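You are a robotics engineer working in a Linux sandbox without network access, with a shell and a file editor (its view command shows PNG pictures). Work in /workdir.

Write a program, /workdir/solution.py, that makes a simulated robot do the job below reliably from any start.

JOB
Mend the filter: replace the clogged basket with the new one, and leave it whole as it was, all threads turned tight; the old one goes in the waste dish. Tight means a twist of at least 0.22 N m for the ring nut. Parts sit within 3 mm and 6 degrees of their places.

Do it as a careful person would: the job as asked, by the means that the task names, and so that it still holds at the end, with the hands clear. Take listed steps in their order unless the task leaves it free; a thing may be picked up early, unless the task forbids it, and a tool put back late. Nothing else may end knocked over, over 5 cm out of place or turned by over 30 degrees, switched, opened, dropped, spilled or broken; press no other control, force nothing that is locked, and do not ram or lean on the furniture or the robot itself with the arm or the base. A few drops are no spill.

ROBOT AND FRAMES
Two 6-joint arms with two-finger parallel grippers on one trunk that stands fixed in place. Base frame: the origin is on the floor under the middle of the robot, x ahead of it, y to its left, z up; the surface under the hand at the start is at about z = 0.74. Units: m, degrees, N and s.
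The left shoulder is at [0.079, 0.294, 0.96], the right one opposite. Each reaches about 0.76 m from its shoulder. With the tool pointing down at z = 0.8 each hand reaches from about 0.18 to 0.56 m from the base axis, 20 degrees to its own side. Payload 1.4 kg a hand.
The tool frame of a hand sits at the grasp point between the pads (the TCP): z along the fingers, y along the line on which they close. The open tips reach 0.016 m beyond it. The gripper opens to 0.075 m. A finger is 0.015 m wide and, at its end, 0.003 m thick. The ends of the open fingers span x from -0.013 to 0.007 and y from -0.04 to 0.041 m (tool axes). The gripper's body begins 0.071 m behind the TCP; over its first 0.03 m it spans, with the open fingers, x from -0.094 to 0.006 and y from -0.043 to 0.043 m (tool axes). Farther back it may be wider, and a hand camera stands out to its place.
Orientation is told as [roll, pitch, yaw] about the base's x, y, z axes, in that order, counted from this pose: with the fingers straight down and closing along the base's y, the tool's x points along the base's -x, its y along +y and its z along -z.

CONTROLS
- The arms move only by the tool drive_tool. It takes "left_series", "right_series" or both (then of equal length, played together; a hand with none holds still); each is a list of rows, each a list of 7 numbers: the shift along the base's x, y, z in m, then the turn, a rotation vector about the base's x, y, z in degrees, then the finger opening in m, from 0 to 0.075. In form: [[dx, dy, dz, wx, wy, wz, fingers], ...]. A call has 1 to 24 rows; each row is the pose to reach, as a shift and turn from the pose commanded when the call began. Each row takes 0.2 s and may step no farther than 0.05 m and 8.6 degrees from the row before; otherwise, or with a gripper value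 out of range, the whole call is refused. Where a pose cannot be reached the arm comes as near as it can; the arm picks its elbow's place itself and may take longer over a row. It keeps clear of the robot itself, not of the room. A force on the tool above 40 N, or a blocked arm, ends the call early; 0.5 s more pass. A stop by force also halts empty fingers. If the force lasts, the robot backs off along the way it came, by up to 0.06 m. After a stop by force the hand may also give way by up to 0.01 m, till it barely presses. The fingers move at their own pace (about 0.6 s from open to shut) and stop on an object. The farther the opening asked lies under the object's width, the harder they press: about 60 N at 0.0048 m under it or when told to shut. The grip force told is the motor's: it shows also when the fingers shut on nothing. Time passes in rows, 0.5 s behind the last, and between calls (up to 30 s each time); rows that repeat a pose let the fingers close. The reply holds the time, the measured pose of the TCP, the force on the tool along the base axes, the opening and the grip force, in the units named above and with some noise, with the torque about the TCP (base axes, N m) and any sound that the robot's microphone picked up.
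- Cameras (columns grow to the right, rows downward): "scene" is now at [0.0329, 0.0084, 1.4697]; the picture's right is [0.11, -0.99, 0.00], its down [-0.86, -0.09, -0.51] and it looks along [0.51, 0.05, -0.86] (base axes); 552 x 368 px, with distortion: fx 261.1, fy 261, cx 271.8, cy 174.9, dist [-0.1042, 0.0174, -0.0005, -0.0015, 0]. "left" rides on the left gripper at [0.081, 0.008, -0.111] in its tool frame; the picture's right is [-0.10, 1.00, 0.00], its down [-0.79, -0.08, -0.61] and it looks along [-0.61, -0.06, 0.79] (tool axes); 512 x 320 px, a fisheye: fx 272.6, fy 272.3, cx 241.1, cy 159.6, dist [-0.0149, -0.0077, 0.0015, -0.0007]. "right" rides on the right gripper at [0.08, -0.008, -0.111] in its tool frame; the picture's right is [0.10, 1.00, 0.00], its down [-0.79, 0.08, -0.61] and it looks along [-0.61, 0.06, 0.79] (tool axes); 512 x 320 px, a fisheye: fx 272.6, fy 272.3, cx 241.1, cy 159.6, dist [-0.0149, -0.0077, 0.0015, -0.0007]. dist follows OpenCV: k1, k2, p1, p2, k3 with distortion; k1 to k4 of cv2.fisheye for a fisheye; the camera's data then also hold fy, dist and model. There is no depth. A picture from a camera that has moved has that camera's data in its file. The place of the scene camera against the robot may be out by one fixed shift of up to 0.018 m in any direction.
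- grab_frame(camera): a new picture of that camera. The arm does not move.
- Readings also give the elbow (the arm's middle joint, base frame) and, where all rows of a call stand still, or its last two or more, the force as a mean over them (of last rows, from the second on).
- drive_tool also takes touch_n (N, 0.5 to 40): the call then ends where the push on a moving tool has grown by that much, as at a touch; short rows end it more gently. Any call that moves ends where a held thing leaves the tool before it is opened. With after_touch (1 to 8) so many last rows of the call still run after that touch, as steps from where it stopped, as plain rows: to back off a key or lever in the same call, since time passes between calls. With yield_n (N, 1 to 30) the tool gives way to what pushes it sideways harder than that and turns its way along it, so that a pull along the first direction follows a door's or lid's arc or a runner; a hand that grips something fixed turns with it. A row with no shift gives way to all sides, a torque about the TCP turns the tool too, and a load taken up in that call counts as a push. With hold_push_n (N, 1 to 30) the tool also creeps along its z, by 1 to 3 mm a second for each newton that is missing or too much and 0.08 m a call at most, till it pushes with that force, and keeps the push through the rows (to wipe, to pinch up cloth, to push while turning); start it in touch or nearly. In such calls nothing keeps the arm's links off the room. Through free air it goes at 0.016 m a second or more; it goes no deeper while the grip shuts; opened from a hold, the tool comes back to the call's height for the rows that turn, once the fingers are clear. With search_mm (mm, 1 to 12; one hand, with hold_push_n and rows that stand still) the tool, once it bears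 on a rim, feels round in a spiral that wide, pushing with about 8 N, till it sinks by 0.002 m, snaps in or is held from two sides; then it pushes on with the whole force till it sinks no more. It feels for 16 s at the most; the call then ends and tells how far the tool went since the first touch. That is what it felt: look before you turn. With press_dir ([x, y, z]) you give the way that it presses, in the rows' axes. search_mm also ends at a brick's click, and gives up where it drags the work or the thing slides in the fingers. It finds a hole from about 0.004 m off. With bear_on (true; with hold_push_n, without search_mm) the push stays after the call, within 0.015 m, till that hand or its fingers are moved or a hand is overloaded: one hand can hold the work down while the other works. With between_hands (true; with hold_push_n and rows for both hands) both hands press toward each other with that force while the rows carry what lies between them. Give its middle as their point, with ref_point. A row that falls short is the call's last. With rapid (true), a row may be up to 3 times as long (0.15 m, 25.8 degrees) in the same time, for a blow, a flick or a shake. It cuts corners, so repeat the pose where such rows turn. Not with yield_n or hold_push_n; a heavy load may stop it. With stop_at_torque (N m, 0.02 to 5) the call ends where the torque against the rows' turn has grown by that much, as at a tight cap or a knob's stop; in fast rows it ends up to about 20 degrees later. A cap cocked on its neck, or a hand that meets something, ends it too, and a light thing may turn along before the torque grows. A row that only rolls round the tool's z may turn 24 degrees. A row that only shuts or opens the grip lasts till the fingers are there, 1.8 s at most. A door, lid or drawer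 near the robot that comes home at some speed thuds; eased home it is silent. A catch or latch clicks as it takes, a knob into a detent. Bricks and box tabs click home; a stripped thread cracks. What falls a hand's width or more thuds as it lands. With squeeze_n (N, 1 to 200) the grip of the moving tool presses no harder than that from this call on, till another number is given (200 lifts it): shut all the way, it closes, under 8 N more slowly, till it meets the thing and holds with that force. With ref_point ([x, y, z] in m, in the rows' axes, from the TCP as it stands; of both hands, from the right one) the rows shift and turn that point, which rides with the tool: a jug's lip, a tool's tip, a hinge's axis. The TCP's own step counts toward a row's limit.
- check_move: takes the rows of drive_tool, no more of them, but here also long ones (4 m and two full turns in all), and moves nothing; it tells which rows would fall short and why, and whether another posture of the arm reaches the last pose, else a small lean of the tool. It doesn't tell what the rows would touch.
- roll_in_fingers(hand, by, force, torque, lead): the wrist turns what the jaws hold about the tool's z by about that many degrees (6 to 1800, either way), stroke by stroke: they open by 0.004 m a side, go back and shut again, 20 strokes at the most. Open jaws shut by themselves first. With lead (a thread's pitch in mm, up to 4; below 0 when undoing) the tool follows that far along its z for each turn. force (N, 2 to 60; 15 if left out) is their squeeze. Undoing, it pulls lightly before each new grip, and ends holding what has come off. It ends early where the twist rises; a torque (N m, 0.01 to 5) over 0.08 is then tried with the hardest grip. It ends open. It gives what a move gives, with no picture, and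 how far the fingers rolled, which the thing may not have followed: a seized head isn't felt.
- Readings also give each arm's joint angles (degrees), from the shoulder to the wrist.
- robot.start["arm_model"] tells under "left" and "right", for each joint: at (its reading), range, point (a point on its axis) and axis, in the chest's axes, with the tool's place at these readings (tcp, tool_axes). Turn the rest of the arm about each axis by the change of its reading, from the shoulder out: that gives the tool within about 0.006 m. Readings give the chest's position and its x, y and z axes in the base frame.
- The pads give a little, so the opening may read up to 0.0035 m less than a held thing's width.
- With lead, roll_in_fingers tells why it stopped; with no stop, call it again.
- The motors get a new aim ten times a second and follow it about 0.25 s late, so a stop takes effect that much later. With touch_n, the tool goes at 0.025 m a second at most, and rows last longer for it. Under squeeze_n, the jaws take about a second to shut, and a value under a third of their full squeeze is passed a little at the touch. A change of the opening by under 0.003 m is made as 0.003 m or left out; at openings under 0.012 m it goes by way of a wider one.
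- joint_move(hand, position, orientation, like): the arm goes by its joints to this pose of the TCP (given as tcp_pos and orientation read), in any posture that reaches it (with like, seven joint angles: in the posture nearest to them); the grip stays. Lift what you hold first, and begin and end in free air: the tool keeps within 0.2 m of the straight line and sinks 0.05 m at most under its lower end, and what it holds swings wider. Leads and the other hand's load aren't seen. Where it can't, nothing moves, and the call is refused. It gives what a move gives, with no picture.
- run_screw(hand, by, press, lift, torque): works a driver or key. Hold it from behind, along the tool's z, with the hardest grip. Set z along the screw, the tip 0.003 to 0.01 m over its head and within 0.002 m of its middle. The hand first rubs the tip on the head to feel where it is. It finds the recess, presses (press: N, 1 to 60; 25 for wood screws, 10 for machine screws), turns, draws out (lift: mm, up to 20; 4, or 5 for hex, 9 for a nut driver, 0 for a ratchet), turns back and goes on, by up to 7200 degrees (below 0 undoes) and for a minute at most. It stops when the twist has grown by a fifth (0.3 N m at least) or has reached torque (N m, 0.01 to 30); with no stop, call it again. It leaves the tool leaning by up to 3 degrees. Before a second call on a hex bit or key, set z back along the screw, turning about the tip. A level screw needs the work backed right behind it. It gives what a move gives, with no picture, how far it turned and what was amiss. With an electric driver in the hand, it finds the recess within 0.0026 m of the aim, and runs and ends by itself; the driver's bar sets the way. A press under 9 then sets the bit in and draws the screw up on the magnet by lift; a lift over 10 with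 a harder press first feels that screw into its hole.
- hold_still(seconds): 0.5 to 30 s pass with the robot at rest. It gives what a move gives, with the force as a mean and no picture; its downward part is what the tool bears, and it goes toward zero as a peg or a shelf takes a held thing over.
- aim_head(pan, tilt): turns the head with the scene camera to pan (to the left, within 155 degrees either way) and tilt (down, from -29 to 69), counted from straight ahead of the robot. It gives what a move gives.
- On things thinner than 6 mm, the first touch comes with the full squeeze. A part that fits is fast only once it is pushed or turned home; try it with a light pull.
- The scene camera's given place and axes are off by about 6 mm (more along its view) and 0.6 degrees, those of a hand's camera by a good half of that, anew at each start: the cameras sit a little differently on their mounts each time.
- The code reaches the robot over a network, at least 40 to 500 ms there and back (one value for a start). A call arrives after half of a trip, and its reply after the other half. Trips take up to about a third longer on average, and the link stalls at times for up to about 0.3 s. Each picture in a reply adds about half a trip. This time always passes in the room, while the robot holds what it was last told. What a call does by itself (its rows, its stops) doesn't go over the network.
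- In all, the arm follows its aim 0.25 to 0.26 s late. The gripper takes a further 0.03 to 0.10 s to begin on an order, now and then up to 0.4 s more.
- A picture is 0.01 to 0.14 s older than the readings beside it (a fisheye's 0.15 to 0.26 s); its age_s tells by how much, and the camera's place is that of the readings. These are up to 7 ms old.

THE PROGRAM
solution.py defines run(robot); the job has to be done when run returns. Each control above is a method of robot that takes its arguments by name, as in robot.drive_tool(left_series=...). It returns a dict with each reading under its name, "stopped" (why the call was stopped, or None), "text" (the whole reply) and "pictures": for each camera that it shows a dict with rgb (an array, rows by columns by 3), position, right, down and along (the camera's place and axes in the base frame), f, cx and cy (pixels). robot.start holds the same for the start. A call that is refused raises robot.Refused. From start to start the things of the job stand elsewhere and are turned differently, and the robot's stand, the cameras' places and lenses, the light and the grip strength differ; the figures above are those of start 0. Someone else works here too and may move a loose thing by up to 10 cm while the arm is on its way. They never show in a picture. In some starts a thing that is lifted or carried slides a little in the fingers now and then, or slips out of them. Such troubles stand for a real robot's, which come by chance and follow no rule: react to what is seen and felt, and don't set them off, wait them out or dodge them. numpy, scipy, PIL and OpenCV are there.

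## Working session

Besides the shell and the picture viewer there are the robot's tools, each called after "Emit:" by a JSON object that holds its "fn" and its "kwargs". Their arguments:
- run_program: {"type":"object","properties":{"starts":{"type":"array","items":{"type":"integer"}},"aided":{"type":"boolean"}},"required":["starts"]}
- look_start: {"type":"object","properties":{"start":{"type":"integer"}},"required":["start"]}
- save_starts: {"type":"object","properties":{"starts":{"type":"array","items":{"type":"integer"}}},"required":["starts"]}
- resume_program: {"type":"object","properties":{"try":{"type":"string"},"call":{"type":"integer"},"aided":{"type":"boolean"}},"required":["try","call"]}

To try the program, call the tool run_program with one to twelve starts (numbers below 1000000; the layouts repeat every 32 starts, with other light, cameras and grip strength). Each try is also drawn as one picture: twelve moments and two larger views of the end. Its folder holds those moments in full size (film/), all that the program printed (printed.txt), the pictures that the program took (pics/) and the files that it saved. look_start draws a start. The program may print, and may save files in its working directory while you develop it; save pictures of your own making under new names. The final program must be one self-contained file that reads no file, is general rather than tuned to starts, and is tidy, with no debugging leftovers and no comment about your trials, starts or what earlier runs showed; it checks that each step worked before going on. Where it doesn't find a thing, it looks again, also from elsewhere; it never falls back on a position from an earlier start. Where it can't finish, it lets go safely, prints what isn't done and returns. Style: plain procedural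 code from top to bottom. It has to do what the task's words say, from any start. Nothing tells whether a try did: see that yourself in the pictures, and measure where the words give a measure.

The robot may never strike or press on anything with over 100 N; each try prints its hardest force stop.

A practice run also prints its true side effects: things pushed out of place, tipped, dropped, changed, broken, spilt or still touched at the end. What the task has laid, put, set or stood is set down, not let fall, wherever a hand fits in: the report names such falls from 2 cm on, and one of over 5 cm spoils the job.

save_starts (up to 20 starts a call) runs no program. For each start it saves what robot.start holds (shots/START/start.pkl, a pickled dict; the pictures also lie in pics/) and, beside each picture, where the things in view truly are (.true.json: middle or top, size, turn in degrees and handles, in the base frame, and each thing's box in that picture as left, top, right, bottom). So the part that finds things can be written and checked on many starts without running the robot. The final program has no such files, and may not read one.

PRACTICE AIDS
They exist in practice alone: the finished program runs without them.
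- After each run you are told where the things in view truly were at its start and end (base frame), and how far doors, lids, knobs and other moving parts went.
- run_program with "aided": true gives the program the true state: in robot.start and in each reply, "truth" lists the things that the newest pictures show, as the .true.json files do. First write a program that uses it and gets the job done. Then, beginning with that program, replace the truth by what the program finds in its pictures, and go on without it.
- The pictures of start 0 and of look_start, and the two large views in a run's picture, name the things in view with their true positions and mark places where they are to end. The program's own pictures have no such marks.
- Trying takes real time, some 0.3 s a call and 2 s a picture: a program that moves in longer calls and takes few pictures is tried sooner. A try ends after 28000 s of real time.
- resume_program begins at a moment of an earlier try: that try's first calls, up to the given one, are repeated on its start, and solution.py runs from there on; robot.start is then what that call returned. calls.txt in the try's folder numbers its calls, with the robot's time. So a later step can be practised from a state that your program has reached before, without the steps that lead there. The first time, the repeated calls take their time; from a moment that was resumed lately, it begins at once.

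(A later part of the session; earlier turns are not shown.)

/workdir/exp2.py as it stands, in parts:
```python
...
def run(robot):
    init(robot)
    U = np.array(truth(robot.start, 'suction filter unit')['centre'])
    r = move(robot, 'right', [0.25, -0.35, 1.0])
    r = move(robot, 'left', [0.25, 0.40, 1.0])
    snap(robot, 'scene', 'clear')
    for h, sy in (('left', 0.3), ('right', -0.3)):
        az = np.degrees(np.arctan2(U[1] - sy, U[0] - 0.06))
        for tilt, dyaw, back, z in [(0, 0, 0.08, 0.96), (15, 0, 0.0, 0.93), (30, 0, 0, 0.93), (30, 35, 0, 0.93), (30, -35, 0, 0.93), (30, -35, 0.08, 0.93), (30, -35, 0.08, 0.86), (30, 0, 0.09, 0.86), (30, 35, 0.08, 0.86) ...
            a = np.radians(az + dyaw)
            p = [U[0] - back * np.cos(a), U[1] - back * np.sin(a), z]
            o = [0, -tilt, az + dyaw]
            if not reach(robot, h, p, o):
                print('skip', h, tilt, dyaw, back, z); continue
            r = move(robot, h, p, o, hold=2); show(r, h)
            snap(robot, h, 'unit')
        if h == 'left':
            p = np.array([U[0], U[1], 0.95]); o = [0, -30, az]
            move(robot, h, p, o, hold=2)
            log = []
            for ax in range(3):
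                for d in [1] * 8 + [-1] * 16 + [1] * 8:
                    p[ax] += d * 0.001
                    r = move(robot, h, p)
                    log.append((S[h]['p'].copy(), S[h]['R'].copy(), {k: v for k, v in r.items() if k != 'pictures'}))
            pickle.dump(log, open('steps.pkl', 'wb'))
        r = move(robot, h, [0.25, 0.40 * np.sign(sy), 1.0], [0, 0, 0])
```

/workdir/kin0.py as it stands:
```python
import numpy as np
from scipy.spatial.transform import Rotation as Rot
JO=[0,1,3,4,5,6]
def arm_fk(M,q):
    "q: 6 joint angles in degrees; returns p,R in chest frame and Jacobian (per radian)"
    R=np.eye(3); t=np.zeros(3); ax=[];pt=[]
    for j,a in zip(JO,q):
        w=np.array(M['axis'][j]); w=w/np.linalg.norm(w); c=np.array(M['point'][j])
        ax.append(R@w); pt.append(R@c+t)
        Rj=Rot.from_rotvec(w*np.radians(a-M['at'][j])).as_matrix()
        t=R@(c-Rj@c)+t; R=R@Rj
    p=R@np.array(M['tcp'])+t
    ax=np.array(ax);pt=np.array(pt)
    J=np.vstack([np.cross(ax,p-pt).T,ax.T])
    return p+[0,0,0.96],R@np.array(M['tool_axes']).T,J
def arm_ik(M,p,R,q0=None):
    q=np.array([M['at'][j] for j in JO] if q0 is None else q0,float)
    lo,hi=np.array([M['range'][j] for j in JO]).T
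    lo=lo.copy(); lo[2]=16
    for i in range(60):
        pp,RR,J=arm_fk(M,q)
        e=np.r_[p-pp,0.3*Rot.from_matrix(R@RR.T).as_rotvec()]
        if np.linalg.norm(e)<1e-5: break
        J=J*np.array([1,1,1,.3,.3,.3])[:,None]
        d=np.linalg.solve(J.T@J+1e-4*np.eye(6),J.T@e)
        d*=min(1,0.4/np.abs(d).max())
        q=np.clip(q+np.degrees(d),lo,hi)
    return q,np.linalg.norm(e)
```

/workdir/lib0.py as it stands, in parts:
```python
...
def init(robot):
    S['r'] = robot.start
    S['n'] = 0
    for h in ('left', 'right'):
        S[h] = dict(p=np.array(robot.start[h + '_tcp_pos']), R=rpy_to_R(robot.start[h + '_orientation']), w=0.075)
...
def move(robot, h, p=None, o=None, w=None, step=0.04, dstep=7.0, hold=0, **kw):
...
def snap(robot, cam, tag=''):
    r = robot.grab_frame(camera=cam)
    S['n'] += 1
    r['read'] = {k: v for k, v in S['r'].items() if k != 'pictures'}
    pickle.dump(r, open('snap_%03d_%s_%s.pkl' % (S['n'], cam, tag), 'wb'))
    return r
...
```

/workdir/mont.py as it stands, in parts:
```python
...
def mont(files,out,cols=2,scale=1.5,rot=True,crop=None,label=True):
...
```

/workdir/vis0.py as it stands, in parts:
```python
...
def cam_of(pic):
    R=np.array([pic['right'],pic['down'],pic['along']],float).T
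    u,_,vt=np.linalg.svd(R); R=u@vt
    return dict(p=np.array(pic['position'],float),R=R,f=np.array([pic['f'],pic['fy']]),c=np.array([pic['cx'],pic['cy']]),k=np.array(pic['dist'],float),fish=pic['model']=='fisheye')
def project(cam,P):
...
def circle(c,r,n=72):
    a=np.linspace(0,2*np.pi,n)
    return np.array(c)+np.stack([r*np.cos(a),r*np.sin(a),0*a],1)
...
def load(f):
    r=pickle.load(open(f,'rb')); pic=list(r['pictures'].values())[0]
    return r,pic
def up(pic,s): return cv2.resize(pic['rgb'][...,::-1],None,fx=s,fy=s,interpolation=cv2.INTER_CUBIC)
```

View /workdir/tmp/a.png

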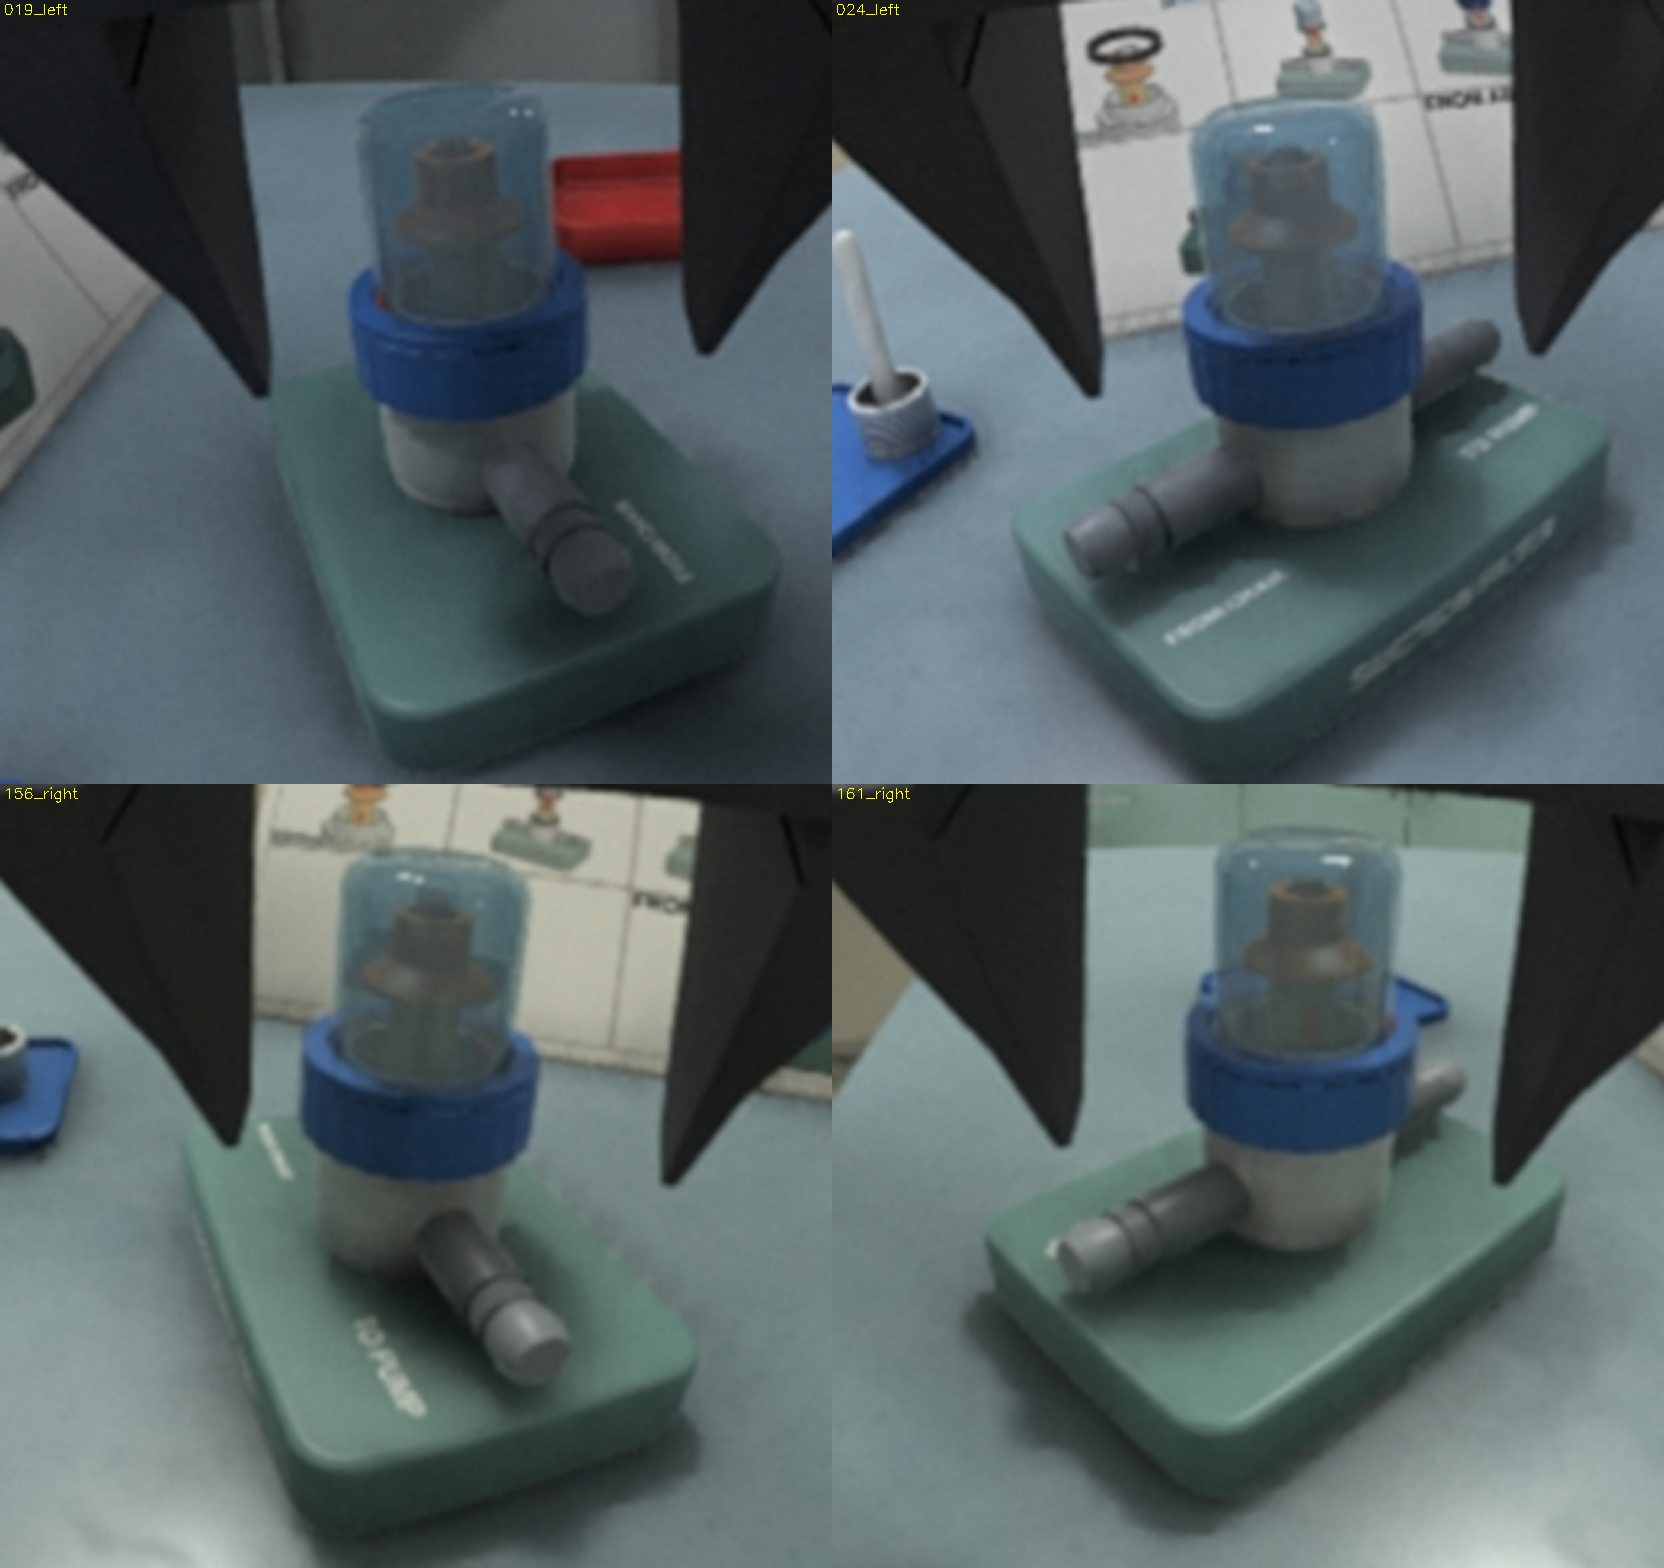

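```bash
cd /workdir; cat > fit0.py <<'EOF'
from vis0 import *
from scipy.ndimage import gaussian_filter1d
def rz(a):
    c,s=np.cos(a),np.sin(a); return np.array([[c,-s,0],[s,c,0],[0,0,1.]])
def lathe_edges(prof,eye,nc=48,nl=None):
    """prof: rows (r,z,sharp) in mm, going so that the outward normal is (dz,-dr). returns P,T,O,ok,tag"""
    prof=np.asarray(prof,float); r=prof[:,0]/1000; z=prof[:,1]/1000
    d=np.hypot(eye[0],eye[1]); a0=np.arctan2(eye[1],eye[0])
    dr=np.diff(r); dz=np.diff(z); L=np.hypot(dr,dz); nr=dz/L; nz=-dr/L
    out=[]
    for i in range(len(r)):
        if r[i]==0: continue
        a=a0+(np.arange(nc)+.5)*2*np.pi/nc; u=np.c_[np.cos(a),np.sin(a),0*a]
        P=u*r[i]+[0,0,z[i]]; T=np.c_[-u[:,1],u[:,0],0*a]
        j,k=max(i-1,0),min(i,len(dr)-1)
        N1=u*nr[j]+[0,0,nz[j]]; N2=u*nr[k]+[0,0,nz[k]]
        f1=((eye-P)*N1).sum(1)>0; f2=((eye-P)*N2).sum(1)>0
        ok=(f1!=f2)|(f1&f2&(prof[i,2]>0))
        if prof[i,2]<0: ok&=False
        out.append((P,T,N1+N2,ok,np.where(f1!=f2,i,50+i)))
    for i in range(len(dr)):
        if abs(nr[i])<0.2: continue
        n=int(prof[i,3]) if prof.shape[1]>3 else 6
        if n==0: continue
        t=(np.arange(n)+.5)/n; rr=r[i]+t*dr[i]; zz=z[i]+t*dz[i]
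        c=(r[i]+nz[i]/nr[i]*(z[i]-eye[2]))/max(d,1e-6)
        for sg in (1,-1):
            a=a0+sg*np.arccos(np.clip(c,-1,1)); u=np.array([np.cos(a),np.sin(a),0])
            out.append((rr[:,None]*u+zz[:,None]*[0,0,1],np.tile(u*dr[i]+[0,0,dz[i]],(n,1))/L[i],np.tile(u*nr[i]+[0,0,nz[i]],(n,1)),np.full(n,abs(c)<1 and nr[i]>0),np.full(n,100+i)))
    return [np.concatenate(x) for x in zip(*out)]
def lathe_hides(prof,eye,P,margin=0.0015):
    prof=np.asarray(prof,float); r=prof[:,0]/1000; z=prof[:,1]/1000
    D=eye-P; D/=np.linalg.norm(D,axis=1)[:,None]
    hid=np.zeros(len(P),bool)
    for i in range(len(r)-1):
        dz=z[i+1]-z[i]
        if abs(dz)<1e-7:
            t=(z[i]-P[:,2])/(D[:,2]+1e-12); rho=np.hypot(P[:,0]+t*D[:,0],P[:,1]+t*D[:,1])
            hid|=(t>margin)&(rho>min(r[i],r[i+1]))&(rho<max(r[i],r[i+1]))
        else:
            k=(r[i+1]-r[i])/dz; r0=r[i]+k*(P[:,2]-z[i])
            A=D[:,0]**2+D[:,1]**2-(k*D[:,2])**2; B=P[:,0]*D[:,0]+P[:,1]*D[:,1]-r0*k*D[:,2]; C=P[:,0]**2+P[:,1]**2-r0**2
            q=B*B-A*C; s=np.sqrt(np.maximum(q,0))
            for t in ((-B+s)/(A+1e-12),(-B-s)/(A+1e-12)):
                zz=P[:,2]+t*D[:,2]
                hid|=(q>0)&(t>margin)&((zz-z[i])*(zz-z[i+1])<0)
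    return hid
def slab_edges(sx,sy,rc,prof,eye,n=(14,10,3)):
    """rounded box; prof rows (inset, z, sharp) in mm"""
    hx,hy,rc=sx/2000,sy/2000,rc/1000
    Q=[];U=[]
    for k in range(4):
        R=rz(k*np.pi/2); a,b=(hx,hy) if k%2==0 else (hy,hx); m=n[1] if k%2==0 else n[0]
        t=(np.arange(m)+.5)/m*2-1
        Q.append(np.c_[np.full(m,a),t*(b-rc),0*t]@R.T); U.append(np.tile(R[:,0],(m,1)))
        t=(np.arange(n[2])+.5)/n[2]*np.pi/2; u=np.c_[np.cos(t),np.sin(t),0*t]
        Q.append((u*rc+[a-rc,b-rc,0])@R.T); U.append(u@R.T)
    Q=np.vstack(Q);U=np.vstack(U)
    prof=np.asarray(prof,float); r=-prof[:,0]/1000; z=prof[:,1]/1000
    dr=np.diff(r); dz=np.diff(z); L=np.hypot(dr,dz); nr=dz/L; nz=-dr/L
    out=[]
    for i in range(1,len(r)-1):
        P=Q+U*r[i]+[0,0,z[i]]; N1=U*nr[i-1]+[0,0,nz[i-1]]; N2=U*nr[i]+[0,0,nz[i]]
        f1=((eye-P)*N1).sum(1)>0; f2=((eye-P)*N2).sum(1)>0
        ok=((f1!=f2)|(f1&f2&(prof[i,2]>0)))&(prof[i,2]>=0)
        out.append((P,np.c_[-U[:,1],U[:,0],U[:,2]],N1+N2,ok,np.where(f1!=f2,i,50+i)))
    return [np.concatenate(x) for x in zip(*out)]
def feat(rgb):
    x=np.sqrt(rgb.astype(np.float32)+4)
    y=x.mean(2)
    return np.dstack([y,2.2*(x[...,2]-x[...,0])/2,2.2*(x[...,1]-(x[...,0]+x[...,2])/2)]).astype(np.float32)
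def profiles(F,uv,n,L,step=0.5,wide=(-1,0,1)):
    s=np.arange(-L,L+1e-6,step); t=np.c_[-n[:,1],n[:,0]]
    acc=0
    for w in wide:
        X=(uv[:,None]+s[None,:,None]*n[:,None]+w*t[:,None]).astype(np.float32)
        acc=acc+cv2.remap(F,X[...,0],X[...,1],cv2.INTER_CUBIC,borderMode=cv2.BORDER_REPLICATE)
    return s,acc/len(wide)
def find_edges(F,uv,n,L):
    s,pr=profiles(F,uv,n,L+2.5)
    g=gaussian_filter1d(pr,1.6,axis=1,order=1)*2
    m=np.linalg.norm(g,axis=2)
    pk=(m[:,1:-1]>=m[:,:-2])&(m[:,1:-1]>m[:,2:])&(np.abs(s[1:-1])<=L)
    sc=np.where(pk,np.sqrt(m[:,1:-1])*np.exp(-.5*(s[1:-1]/(L*0.8))**2),0)
    j=sc.argmax(1)+1; i=np.arange(len(uv))
    a,b,c=m[i,j-1],m[i,j],m[i,j+1]
    off=s[j]+0.5*np.clip(0.5*(a-c)/(a-2*b+c-1e-9),-1,1)
    return off,np.where(sc.max(1)>0,b,0)
def normals(cam,P,T,O):
    uv=project(cam,P); t=project(cam,P+1e-4*T)-uv; t/=np.linalg.norm(t,axis=1)[:,None]+1e-12
    n=np.c_[t[:,1],-t[:,0]]; o=project(cam,P+1e-4*O)-uv
    return uv,n*np.where((n*o).sum(1)<0,-1,1)[:,None]
def grip_mask(rgb):
    g=cv2.GaussianBlur(rgb,(0,0),1.0).astype(float); v=g.max(2)
    m=(v<0.42*np.percentile(v,70)).astype(np.uint8)
    m=cv2.morphologyEx(m,cv2.MORPH_OPEN,np.ones((3,3)))
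    n,lab=cv2.connectedComponents(m); keep=np.unique(lab[-12:,150:350]); m=np.isin(lab,keep[keep>0])
    return cv2.dilate(m.astype(np.uint8),np.ones((9,9)))>0
def moved(cam,x):
    c=dict(cam); c['R']=Rot.from_rotvec(x[:3]).as_matrix()@cam['R']; c['p']=cam['p']+x[3:6]; return c
EOF
cat > unit0.py <<'EOF'
from fit0 import *
PAR=dict(bx=160.,by=110.,brc=12.,bh=25.,bf=3.,rb=26.,nr=30.7,nz0=65.,nz1=88.,nri=24.5,pz=42.,pr=9.,pl=72.,dr=23.,dz=136.,df=8.,trc=12.,th=11.,wrc=15.,wh=27.,tx=110.,ty=100.,wx=120.,wy=100.)
def pose(t): return rz(np.radians(t['yaw'])),np.array([t['centre'][0],t['centre'][1],0.74])
RY=np.array([[0,0,1.],[0,1,0],[-1,0,0]])
def scene_edges(p,poses,eye,vis=True):
    Ru,tu=poses['unit']; e=(eye-tu)@Ru
    f=p['bf']
    L={'body':([(0,p['bh'],-1,0),(p['rb'],p['bh'],1,8),(p['rb'],p['nz0'],-1,0),(0,p['nz0'],-1,0)],np.eye(3),np.zeros(3)),
       'nut':([(p['rb'],p['nz0'],-1,0),(p['nr'],p['nz0'],0,8),(p['nr'],p['nz1'],0,0),(p['nri'],p['nz1'],-1,0),(p['nri'],p['nz1']-3,-1,0)],np.eye(3),np.zeros(3)),
       'dome':([(p['dr'],p['nz1']-3,-1,10),(p['dr'],p['dz']-p['df'],0,0),(p['dr']-.134*p['df'],p['dz']-.5*p['df'],0,0),(p['dr']-.5*p['df'],p['dz']-.134*p['df'],0,0),(p['dr']-p['df'],p['dz'],0,0),(0,p['dz'],0,0)],np.eye(3),np.zeros(3)),
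       'pipe':([(0,-p['pl'],0,0),(p['pr'],-p['pl'],0,30),(p['pr'],p['pl'],0,0),(0,p['pl'],0,0)],RY,np.array([0,0,p['pz']/1000]))}
    out=[]
    for k,(n,(pr,R,t)) in enumerate(L.items()):
        P,T,O,ok,tag=lathe_edges(pr,(e-t)@R,16 if n=='pipe' else 48)
        out.append(((P@R.T+t)@Ru.T+tu,T@R.T@Ru.T,O@R.T@Ru.T,ok,tag+1000*k))
    P,T,O,ok,tag=slab_edges(p['bx'],p['by'],p['brc'],[(10,0,0),(0,0,0),(0,p['bh']-f,0),(.293*f,p['bh']-.293*f,0),(f,p['bh'],0),(20,p['bh'],0)],e)
    out.append((P@Ru.T+tu,T@Ru.T,O@Ru.T,ok,tag+4000))
    for k,n,sx,sy,rc,h in ((5,'tray',p['tx'],p['ty'],p['trc'],p['th']),(6,'dish',p['wx'],p['wy'],p['wrc'],p['wh'])):
        R,t=poses[n]
        P,T,O,ok,tag=slab_edges(sx,sy,rc,[(10,0,0),(0,0,0),(0,h,0),(20,h,0)],(eye-t)@R,(8,8,2))
        out.append((P@R.T+t,T@R.T,O@R.T,ok,tag+1000*k))
    P,T,O,ok,tag=[np.concatenate(x) for x in zip(*out)]
    if vis:
        Pu=(P-tu)@Ru
        for n,(pr,R,t) in L.items():
            ok&=~lathe_hides(pr,(e-t)@R,(Pu-t)@R)
        ok&=~((tag//1000==3)&(np.abs(Pu[:,0])<p['rb']/1000+.002))
    return P,T,O,ok,tag
def inside(uv,mask):
    h,w=mask.shape; ok=(uv[:,0]>3)&(uv[:,0]<w-4)&(uv[:,1]>3)&(uv[:,1]<h-4)
    ij=np.round(np.clip(uv,0,[w-1,h-1])).astype(int)
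    return ok&~mask[ij[:,1],ij[:,0]]
def fit_cam(pic,cam,p,poses,edges=scene_edges,coarse=True):
    F=feat(pic['rgb']); mask=grip_mask(pic['rgb']) if cam['fish'] else np.zeros(F.shape[:2],bool)
    cam0=cam
    if coarse:
        G=cv2.GaussianBlur(F,(0,0),1.8); gx=cv2.Sobel(G,cv2.CV_32F,1,0)/8; gy=cv2.Sobel(G,cv2.CV_32F,0,1)/8
        P,T,O,ok,tag=edges(p,poses,cam['p']); P,T,O=P[ok],T[ok],O[ok]; uv,n=normals(cam,P,T,O)
        best=(-1,None)
        for c in np.radians(np.arange(-6,7,2)):
          for a in np.radians(np.arange(-7,7.1,.6)):
            for b in np.radians(np.arange(-7,7.1,.6)):
                x=np.r_[cam['R']@[a,b,c],0,0,0]; uv=project(moved(cam,x),P); k=inside(uv,mask); ij=np.round(uv[k]).astype(int)
                g=np.linalg.norm(gx[ij[:,1],ij[:,0]]*n[k,:1]+gy[ij[:,1],ij[:,0]]*n[k,1:],axis=1)
                s=(np.minimum(g,0.5)-0.1).sum()
                if s>best[0]: best=(s,x)
        cam=moved(cam,best[1])
    for L in (6,5,4,3,3,2,2,2):
        P,T,O,ok,tag=edges(p,poses,cam['p']); uv,n=normals(cam,P,T,O); ok&=inside(uv,mask)
        idx=np.where(ok)[0]; P,uv,n=P[idx],uv[idx],n[idx]
        off,st=find_edges(F,uv,n,L)
        J=np.stack([((project(moved(cam,e*1e-5),P)-uv)*n).sum(1)/1e-5 for e in np.eye(6)],1)
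        w0=np.clip(st/0.4,0,1)**2; x=np.zeros(6)
        prior=np.diag([1/.1**2]*3+[1/.02**2]*3)*30; x0=np.r_[Rot.from_matrix(cam0['R']@cam['R'].T).as_rotvec(),cam0['p']-cam['p']]
        for it in range(5):
            w=w0/(1+((off-J@x)/(L*.25))**2)
            x=np.linalg.solve(J.T@(J*w[:,None])+prior,J.T@(w*off)+prior@x0)
        cam=moved(cam,x)
    return cam,dict(idx=idx,q=uv+off[:,None]*n,n=n,w=w0,res=off-J@x,tag=tag[idx])
def show_fit(pic,cam,obs,s=2.0):
    im=up(pic,s)
    for q,n,r,w in zip(obs['q'],obs['n'],obs['res'],obs['w']):
        u=((q-r*n)+.5)*s-.5
        cv2.circle(im,(int(u[0]*16),int(u[1]*16)),14,(0,255,255) if abs(r)<.7 and w>.1 else (0,0,255) if w>.1 else (255,0,255),-1,cv2.LINE_AA,4)
    return im
def poses_of(T):
    T={t['name']:t for t in T if 'centre' in t}
    return {k:pose(T[n]) for k,n in (('unit','suction filter unit'),('tray','blue spares tray'),('dish','waste dish'))}
def truth_of(s):
    return [t for c in ('scene','left','right') for t in json.load(open(f'shots/{s}/pics/000_{c}.true.json'))['things']]
EOF
cat > t1.py <<'EOF'
from unit0 import *
from mont import mont
D=[];ims=[]
for s in (0,4):
    poses=poses_of(truth_of(s))
    for f in sorted(glob.glob(f'runs/004_start{s}/snap*unit.pkl')):
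        r,pic=load(f); cam0=cam_of(pic)
        cam,obs=fit_cam(pic,cam0,PAR,poses)
        D.append(dict(s=s,f=f,cam=cam,cam0=cam0,obs=obs,poses=poses))
        ims.append(show_fit(pic,cam,obs,1.5))
        print(f[5:34],np.round(Rot.from_matrix(cam['R']@cam0['R'].T).as_rotvec(degrees=True),1),np.round((cam['p']-cam0['p'])*1000,1),len(obs['idx']),round((abs(obs['res'])<.7).mean(),2))
pickle.dump(D,open('tmp/D.pkl','wb'))
mont([ims[i] for i in (0,6,8,11,30,38)],'tmp/a.png',2,1)
EOF
time python3 t1.py
```

```text
004_start0/snap_002_left_unit [ 2.2 -0.2 -2.2] [2.7 3.4 4.4] 244 0.68
004_start0/snap_003_left_unit [ 1.7 -1.  -2.1] [-1.2  7.1  1.5] 182 0.68
004_start0/snap_004_left_unit [ 2.1 -0.6 -1.6] [0.5 7.1 1. ] 127 0.65
004_start0/snap_005_left_unit [ 3.4  0.7 -1. ] [-2.6  4.5  1.1] 140 0.56
004_start0/snap_006_left_unit [ 1.7 -1.2 -1.2] [3.6 3.9 1.9] 121 0.64
004_start0/snap_007_left_unit [ 1.7 -1.5 -1.4] [1.8 4.7 2.1] 200 0.6
004_start0/snap_008_left_unit [ 1.7 -1.8 -1.3] [3.  3.4 0.8] 200 0.61
004_start0/snap_009_left_unit [ 2.3 -1.2 -0.2] [-2.1  4.8 -0.1] 267 0.55
004_start0/snap_010_left_unit [ 3.2 -0.2 -0.4] [-2.9  3.6  0.1] 279 0.51
004_start0/snap_011_left_unit [ 2.2 -0.7 -1.6] [-6.2  4.1  1.1] 188 0.57
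004_start0/snap_012_left_unit [ 2.3 -0.2 -1.8] [-0.1  5.2  6. ] 214 0.51
004_start0/snap_013_left_unit [ 1.2 -1.5 -2.6] [5.9 2.5 2.4] 195 0.58
004_start0/snap_014_left_unit [ 2.5 -0.1 -1.7] [0.7 4.7 5.8] 244 0.54
004_start0/snap_015_left_unit [ 1.9 -0.3 -1.7] [1.1 3.5 5.4] 235 0.6
004_start0/snap_016_right_uni [ 1.5 -0.8 -2.3] [-6.4  4.8 -5.6] 121 0.6
004_start0/snap_017_right_uni [ 1.7  0.5 -0.5] [1.2 2.5 1.6] 254 0.53
004_start0/snap_018_right_uni [ 1.8  0.2 -0.5] [-1.4  1.4  1.1] 276 0.52
004_start0/snap_019_right_uni [ 0.8 -1.8  1.1] [ 1.2 -1.  -4.6] 235 0.54
004_start0/snap_020_right_uni [-1.5 -0.2 -2. ] [-5.9  5.   3.3] 226 0.58
004_start0/snap_021_right_uni [-1.3 -1.  -2.1] [-4.5  2.9  3.4] 195 0.61
004_start0/snap_022_right_uni [-0.1  0.  -1.2] [-1.5  2.8  0.4] 184 0.55
004_start0/snap_023_right_uni [ 0.6 -0.4 -0.9] [-3.2  2.6 -0.4] 214 0.58
004_start0/snap_024_right_uni [ 0.2 -0.6 -1.1] [-1.7  3.2  0.5] 252 0.58
004_start0/snap_025_right_uni [-0.1 -1.2 -1.4] [-2.8  5.4 -1.3] 279 0.57
004_start4/snap_002_left_unit [-2.1 -1.3  3.5] [-0.6 -7.2  1.2] 289 0.57
004_start4/snap_003_left_unit [-3.5 -1.   2.4] [ 1.7 -1.2  1.9] 190 0.48
004_start4/snap_004_left_unit [-5.8 -0.8  3.6] [-3.5  2.3 -3.1] 145 0.5
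004_start4/snap_005_left_unit [-2.9 -0.1  0.9] [ 2.  -3.3  5.1] 125 0.37
004_start4/snap_006_left_unit [-2.2  0.3  2. ] [0.2 1.  2.3] 114 0.42
004_start4/snap_007_left_unit [-0.7 -0.6  2. ] [-6.3  0.1 10.9] 234 0.61
004_start4/snap_008_left_unit [-1.5 -2.1  0.1] [-5.2  6.9  6. ] 247 0.52
004_start4/snap_009_left_unit [-2.9 -1.4  2.7] [-9.3 -5.8  8.5] 297 0.47
004_start4/snap_010_left_unit [-4.4 -3.   2.7] [ -9.4 -12.5   5.7] 258 0.59
004_start4/snap_011_left_unit [-3.6 -2.1  3.3] [-6.8 -9.3  7.7] 230 0.48
004_start4/snap_012_left_unit [-2.5 -1.9  1.3] [-7.7  1.2  5.7] 255 0.54
004_start4/snap_013_left_unit [-0.1 -1.3  1. ] [-1.3  3.5 10.8] 168 0.52
004_start4/snap_014_left_unit [-2.3 -1.8  2.6] [-7.5 -0.9  9.8] 285 0.62
004_start4/snap_015_left_unit [-1.5 -1.5  2.3] [-3.5 -0.4 11.5] 275 0.59
004_start4/snap_016_right_uni [-2.9  0.9 -2.3] [-0.4 -4.2 -1.6] 260 0.59
004_start4/snap_017_right_uni [-3.1  0.9 -1.8] [-3.8 -6.7 -0.4] 224 0.62
004_start4/snap_018_right_uni [-2.9  0.8 -0.1] [ 2.1 -8.2 -0.5] 224 0.54
004_start4/snap_019_right_uni [-4.1 -0.6 -1.6] [-4.2 -1.9  2.1] 238 0.63
real	0m16.922s
user	0m16.835s
sys	0m0.240s
```

View /workdir/tmp/a.png

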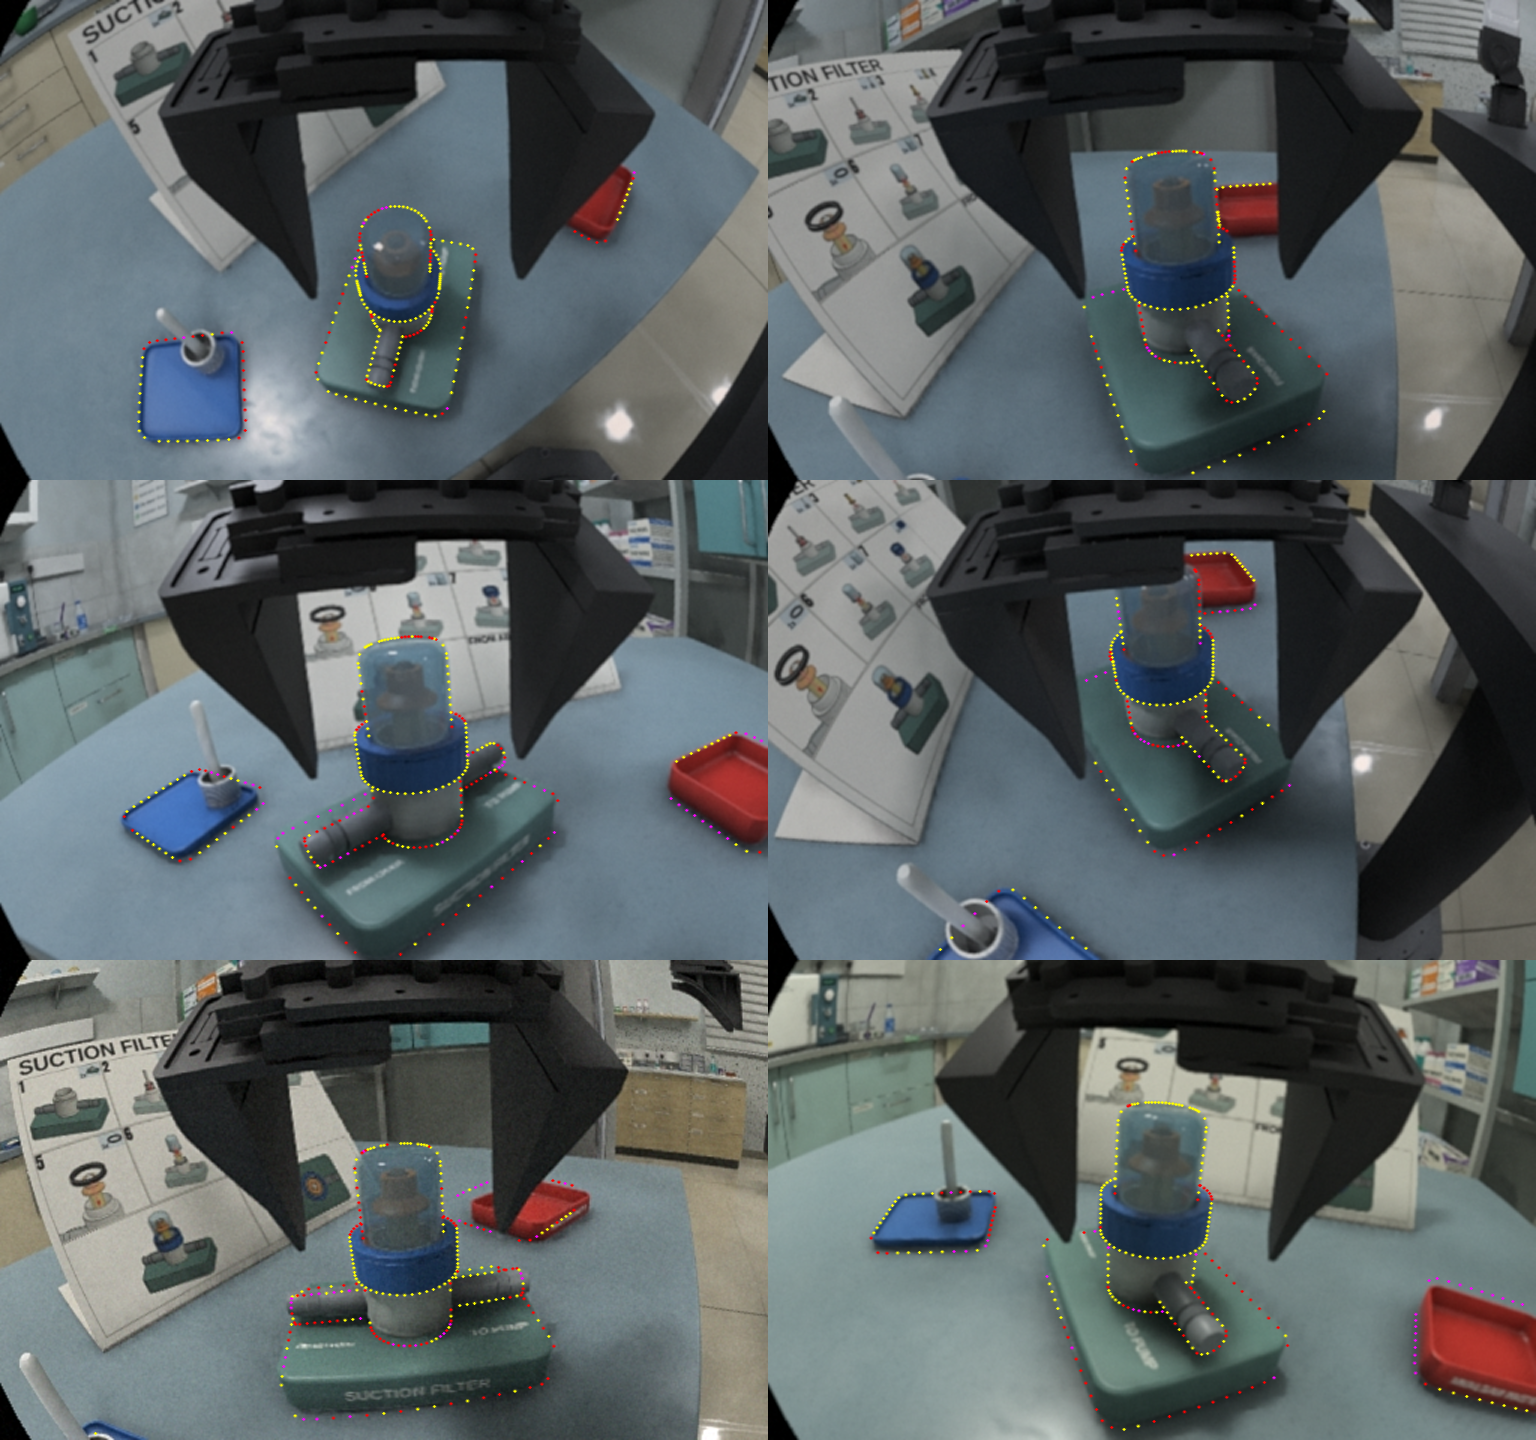

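```bash
cd /workdir; cat > t2.py <<'EOF'
from unit0 import *
from mont import mont
D=pickle.load(open('tmp/D.pkl','rb'))
p=dict(PAR); p.update(bh=24,bf=2)
keys=[k for k in p if k not in ('nri','bx','nz1')]
S=sorted({d['s'] for d in D}); ex={s:np.zeros(7) for s in S}
def adj(poses,e):
    o=dict(unit=(rz(e[0])@poses['unit'][0],poses['unit'][1]))
    o['tray']=(rz(e[1])@poses['tray'][0],poses['tray'][1]+[e[2],e[3],0]); o['dish']=(rz(e[4])@poses['dish'][0],poses['dish'][1]+[e[5],e[6],0])
    return o
for d in D: d['pic']=load(d['f'])[1]
for it in range(7):
    ng=len(keys)+7*len(S); H=np.zeros((ng,ng)); g=np.zeros(ng); back=[]; allr=[]
    for d in D:
        po=adj(d['poses'],ex[d['s']])
        cam,o=fit_cam(d['pic'],d['cam'],p,po,coarse=False); d['cam']=cam; d['obs']=o
        if it<4:
            P,T,O,ok,tag=scene_edges(p,po,cam['p']); uv,n=normals(cam,P[o['idx']],T[o['idx']],O[o['idx']])
            off,st=find_edges(feat(d['pic']['rgb']),uv,n,4); o['q']=uv+off[:,None]*n; o['w']=np.clip(st/0.4,0,1)**2
        def res(cam,p,po): return ((o['q']-project(cam,scene_edges(p,po,cam['p'],False)[0][o['idx']]))*o['n']).sum(1)
        r=res(cam,p,po); w=o['w']/(1+(r/(1.5 if it<4 else .6))**2); allr.append(r[o['w']>.1])
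        Jc=np.stack([(r-res(moved(cam,e*1e-6),p,po))/1e-6 for e in np.eye(6)],1)
        Jg=np.zeros((len(r),ng))
        for i,k in enumerate(keys): Jg[:,i]=(r-res(cam,{**p,k:p[k]+.01},po))/.01
        for i in range(7): Jg[:,len(keys)+7*S.index(d['s'])+i]=(r-res(cam,p,adj(d['poses'],ex[d['s']]+np.eye(7)[i]*1e-6)))/1e-6
        A=np.linalg.inv(Jc.T@(Jc*w[:,None])); B=Jc.T@(Jg*w[:,None]); c=Jc.T@(w*r)
        H+=Jg.T@(Jg*w[:,None])-B.T@A@B; g+=Jg.T@(w*r)-B.T@A@c; back.append((A,B,c))
    pr=np.r_[np.full(len(keys),.05),np.tile([3e4,3e4,3e7,3e7,3e4,3e7,3e7],len(S))]
    x=np.linalg.solve(H+np.diag(pr),g-pr*np.r_[np.zeros(len(keys)),np.concatenate([ex[s] for s in S])])
    for i,k in enumerate(keys): p[k]+=x[i]
    for i,s in enumerate(S): ex[s]+=x[len(keys)+7*i:][:7]
    for d,(A,B,c) in zip(D,back): d['cam']=moved(d['cam'],A@(c-B@x))
    print(it,np.median(abs(np.concatenate(allr))))
print({k:round(float(v),1) for k,v in p.items()}); print({s:np.round(e*1000,1) for s,e in ex.items()})
ims=[show_fit(d['pic'],d['cam'],d['obs'],3)[0:800,350:1150] for d in [D[i] for i in (6,8,30,38)]]
mont(ims,'tmp/a.png',2,1)
for d in D: del d['pic']
pickle.dump((D,p,ex),open('tmp/D2.pkl','wb'))
EOF
time python3 t2.py
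```

```text
0 0.5527465447605256
1 0.4813074874994131
2 0.4615403972206907
3 0.4287265313704771
4 0.391921797696943
5 0.39014579101512775
6 0.39224397306923975
{'bx': 160.0, 'by': 108.9, 'brc': 15.0, 'bh': 31.0, 'bf': 7.0, 'rb': 26.7, 'nr': 30.9, 'nz0': 64.4, 'nz1': 88.0, 'nri': 24.5, 'pz': 43.6, 'pr': 8.6, 'pl': 74.9, 'dr': 23.2, 'dz': 136.4, 'df': 8.3, 'trc': 14.4, 'th': 10.1, 'wrc': 14.6, 'wh': 25.9, 'tx': 106.6, 'ty': 97.1, 'wx': 111.4, 'wy': 95.0}
{0: array([-3.9,  2.5,  0.1,  0.4, -5.6,  0. , -0.1]), 4: array([-8.7, -3.3, -0. ,  0.2, -1.4,  0. , -0.2])}
real	0m34.998s
user	0m35.162s
sys	0m0.252s
```

View /workdir/tmp/a.png

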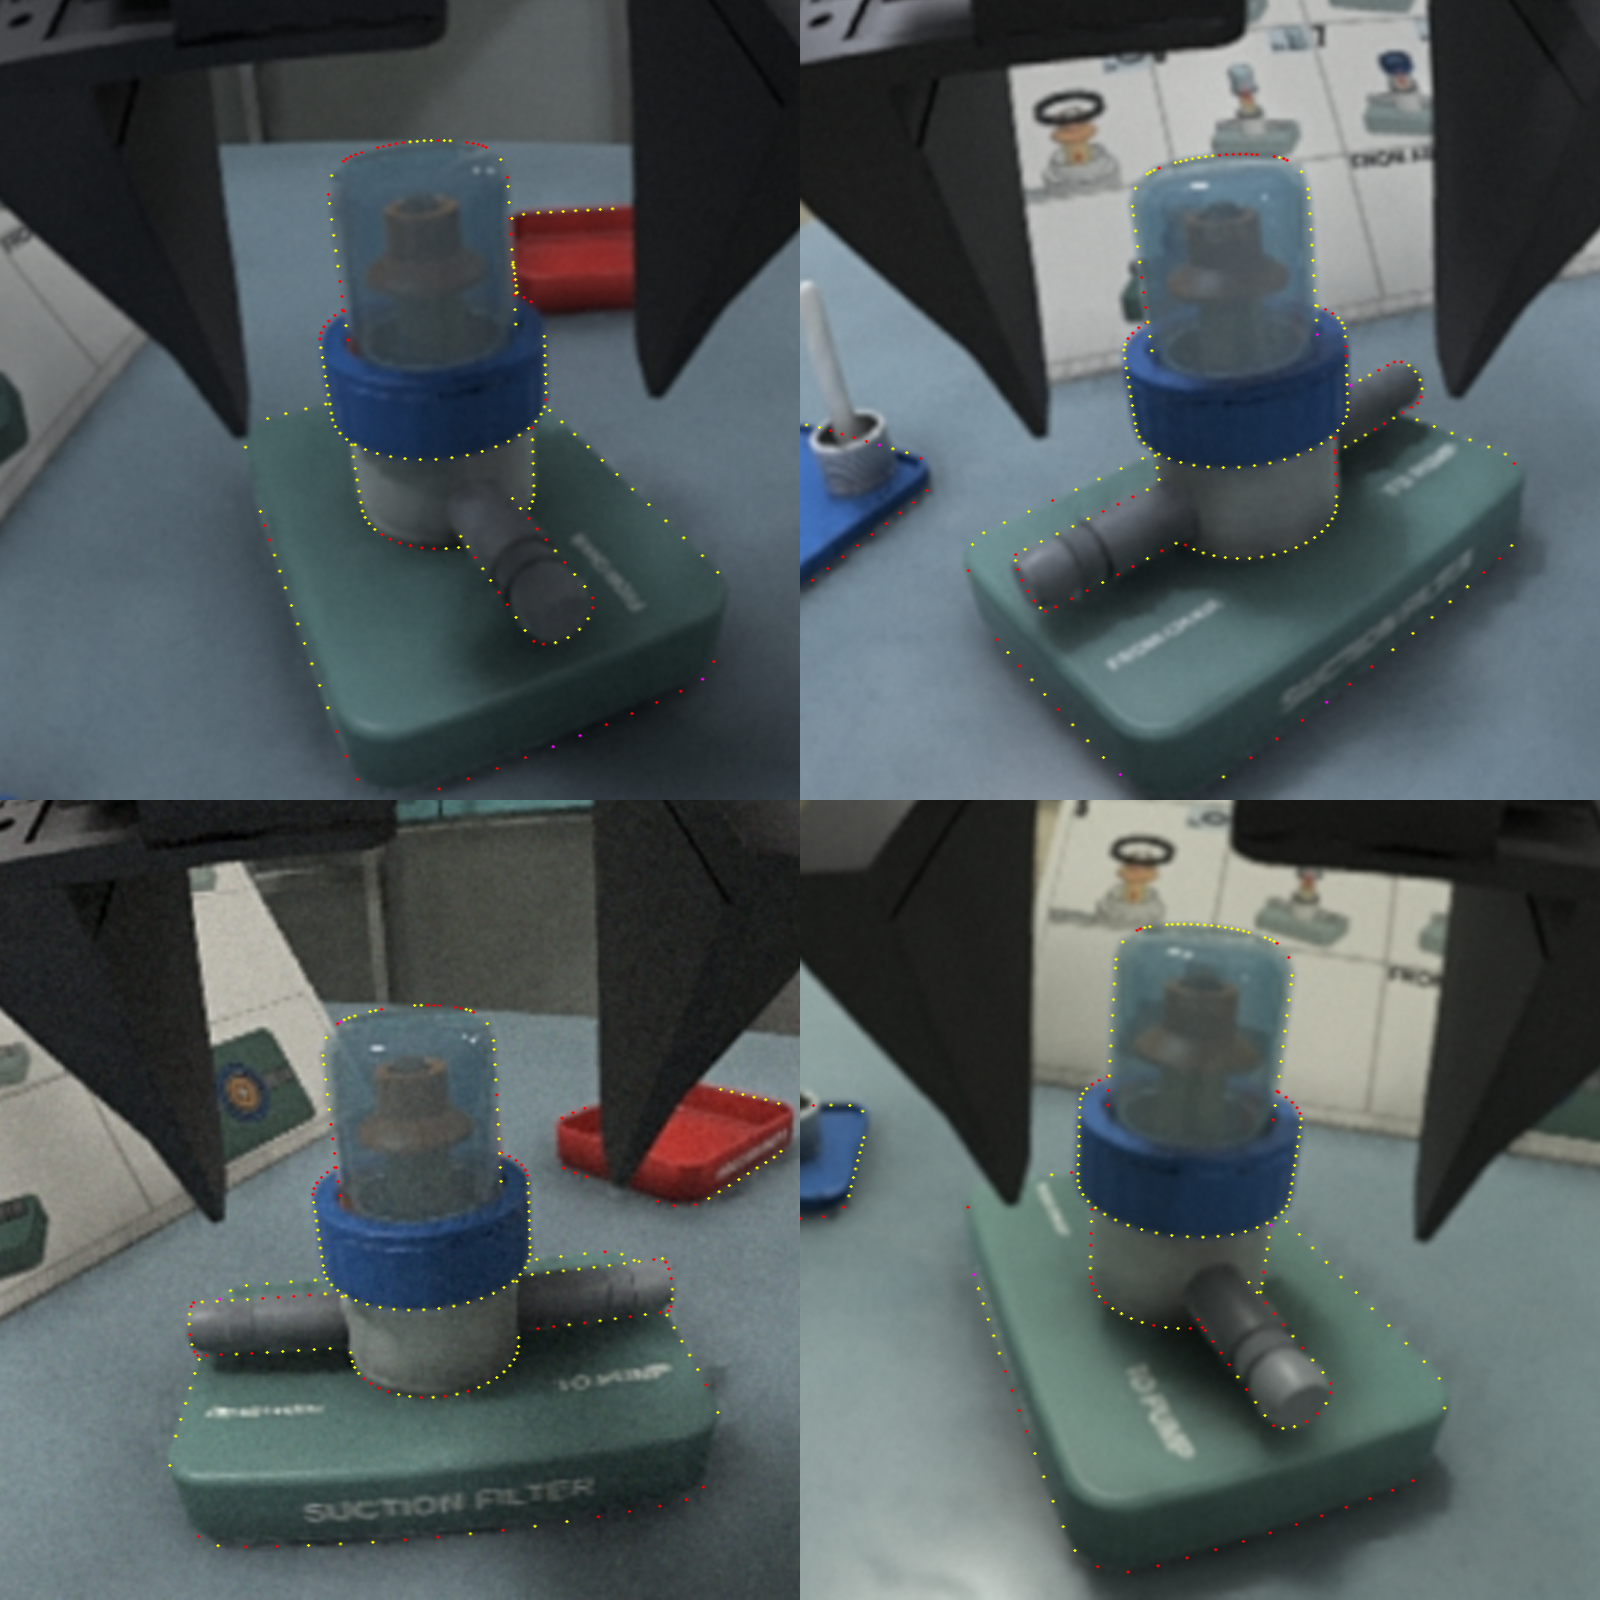

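```bash
cd /workdir; cat > exp3.py <<'EOF'
def run(robot):
    init(robot)
    r = move(robot, 'right', [0.25, -0.3, 0.95], [0, 0, 0])
    r = move(robot, 'left', [0.22, 0.40, 0.88], [0, 15, 0])
    for w in (0.075, 0.06, 0.045, 0.03, 0.015, 0.0, 0.075):
        r = move(robot, 'left', w=w, hold=4)
        snap(robot, 'left', 'w')
    r = move(robot, 'left', [0.32, 0.12, 0.9], [0, -30, 0], hold=2)
    r = move(robot, 'right', [0.32, -0.12, 0.9], [0, -30, 90], hold=2)
    r = move(robot, 'right', [0.32, 0.0, 0.87], [0, -45, 90], hold=2)
    snap(robot, 'right', 'side')
    r = move(robot, 'left', w=0.0, hold=4)
    snap(robot, 'right', 'side')
    r = move(robot, 'left', [0.32, 0.12, 0.9], [0, -30, -45], w=0.05, hold=2)
    snap(robot, 'right', 'side')
    r = move(robot, 'left', [0.32, 0.12, 0.9], [0, -30, -90], w=0.05, hold=2)
    snap(robot, 'right', 'side')
EOF
cat lib0.py kin0.py exp3.py > solution.py
```

```text
(no output)
```

Emit:
{"fn": "run_program", "kwargs": {"starts": [2]}}

```text
start 2: the program ran to its end; ended at 35 s after 26 calls; force stops 0; side effects: none; picture: runs/005_start2/film.png
truly, at the start (base frame, m): suction filter unit middle [0.516, 0.087, 0.783], turned -98.0 degrees; new basket middle [0.497, 0.242, 0.791], turned 138.0 degrees; coarse strainer middle [0.516, 0.087, 0.822], turned -98.0 degrees; splash cone middle [0.516, 0.087, 0.853], turned -98.0 degrees; filter dome middle [0.516, 0.087, 0.848], turned -98.0 degrees; ring nut middle [0.516, 0.087, 0.816], turned -98.0 degrees; waste dish top [0.439, -0.194, 0.746], turned -87.0 degrees; waste dish middle [0.439, -0.194, 0.753], turned -87.0 degrees; blue spares tray middle [0.518, 0.272, 0.745], turned -100.0 degrees
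truly, at the end (base frame, m): suction filter unit middle [0.516, 0.087, 0.783], turned -98.0 degrees; new basket middle [0.497, 0.242, 0.791], turned 138.0 degrees; coarse strainer middle [0.516, 0.087, 0.822], turned -98.0 degrees; splash cone middle [0.516, 0.087, 0.853], turned -98.0 degrees; filter dome middle [0.516, 0.087, 0.848], turned -98.0 degrees; ring nut middle [0.516, 0.087, 0.816], turned -98.0 degrees; clogged basket middle [0.516, 0.087, 0.821], turned -98.0 degrees; waste dish top [0.439, -0.194, 0.746], turned -87.0 degrees; waste dish middle [0.439, -0.194, 0.753], turned -87.0 degrees; blue spares tray middle [0.518, 0.272, 0.745], turned -100.0 degrees
```

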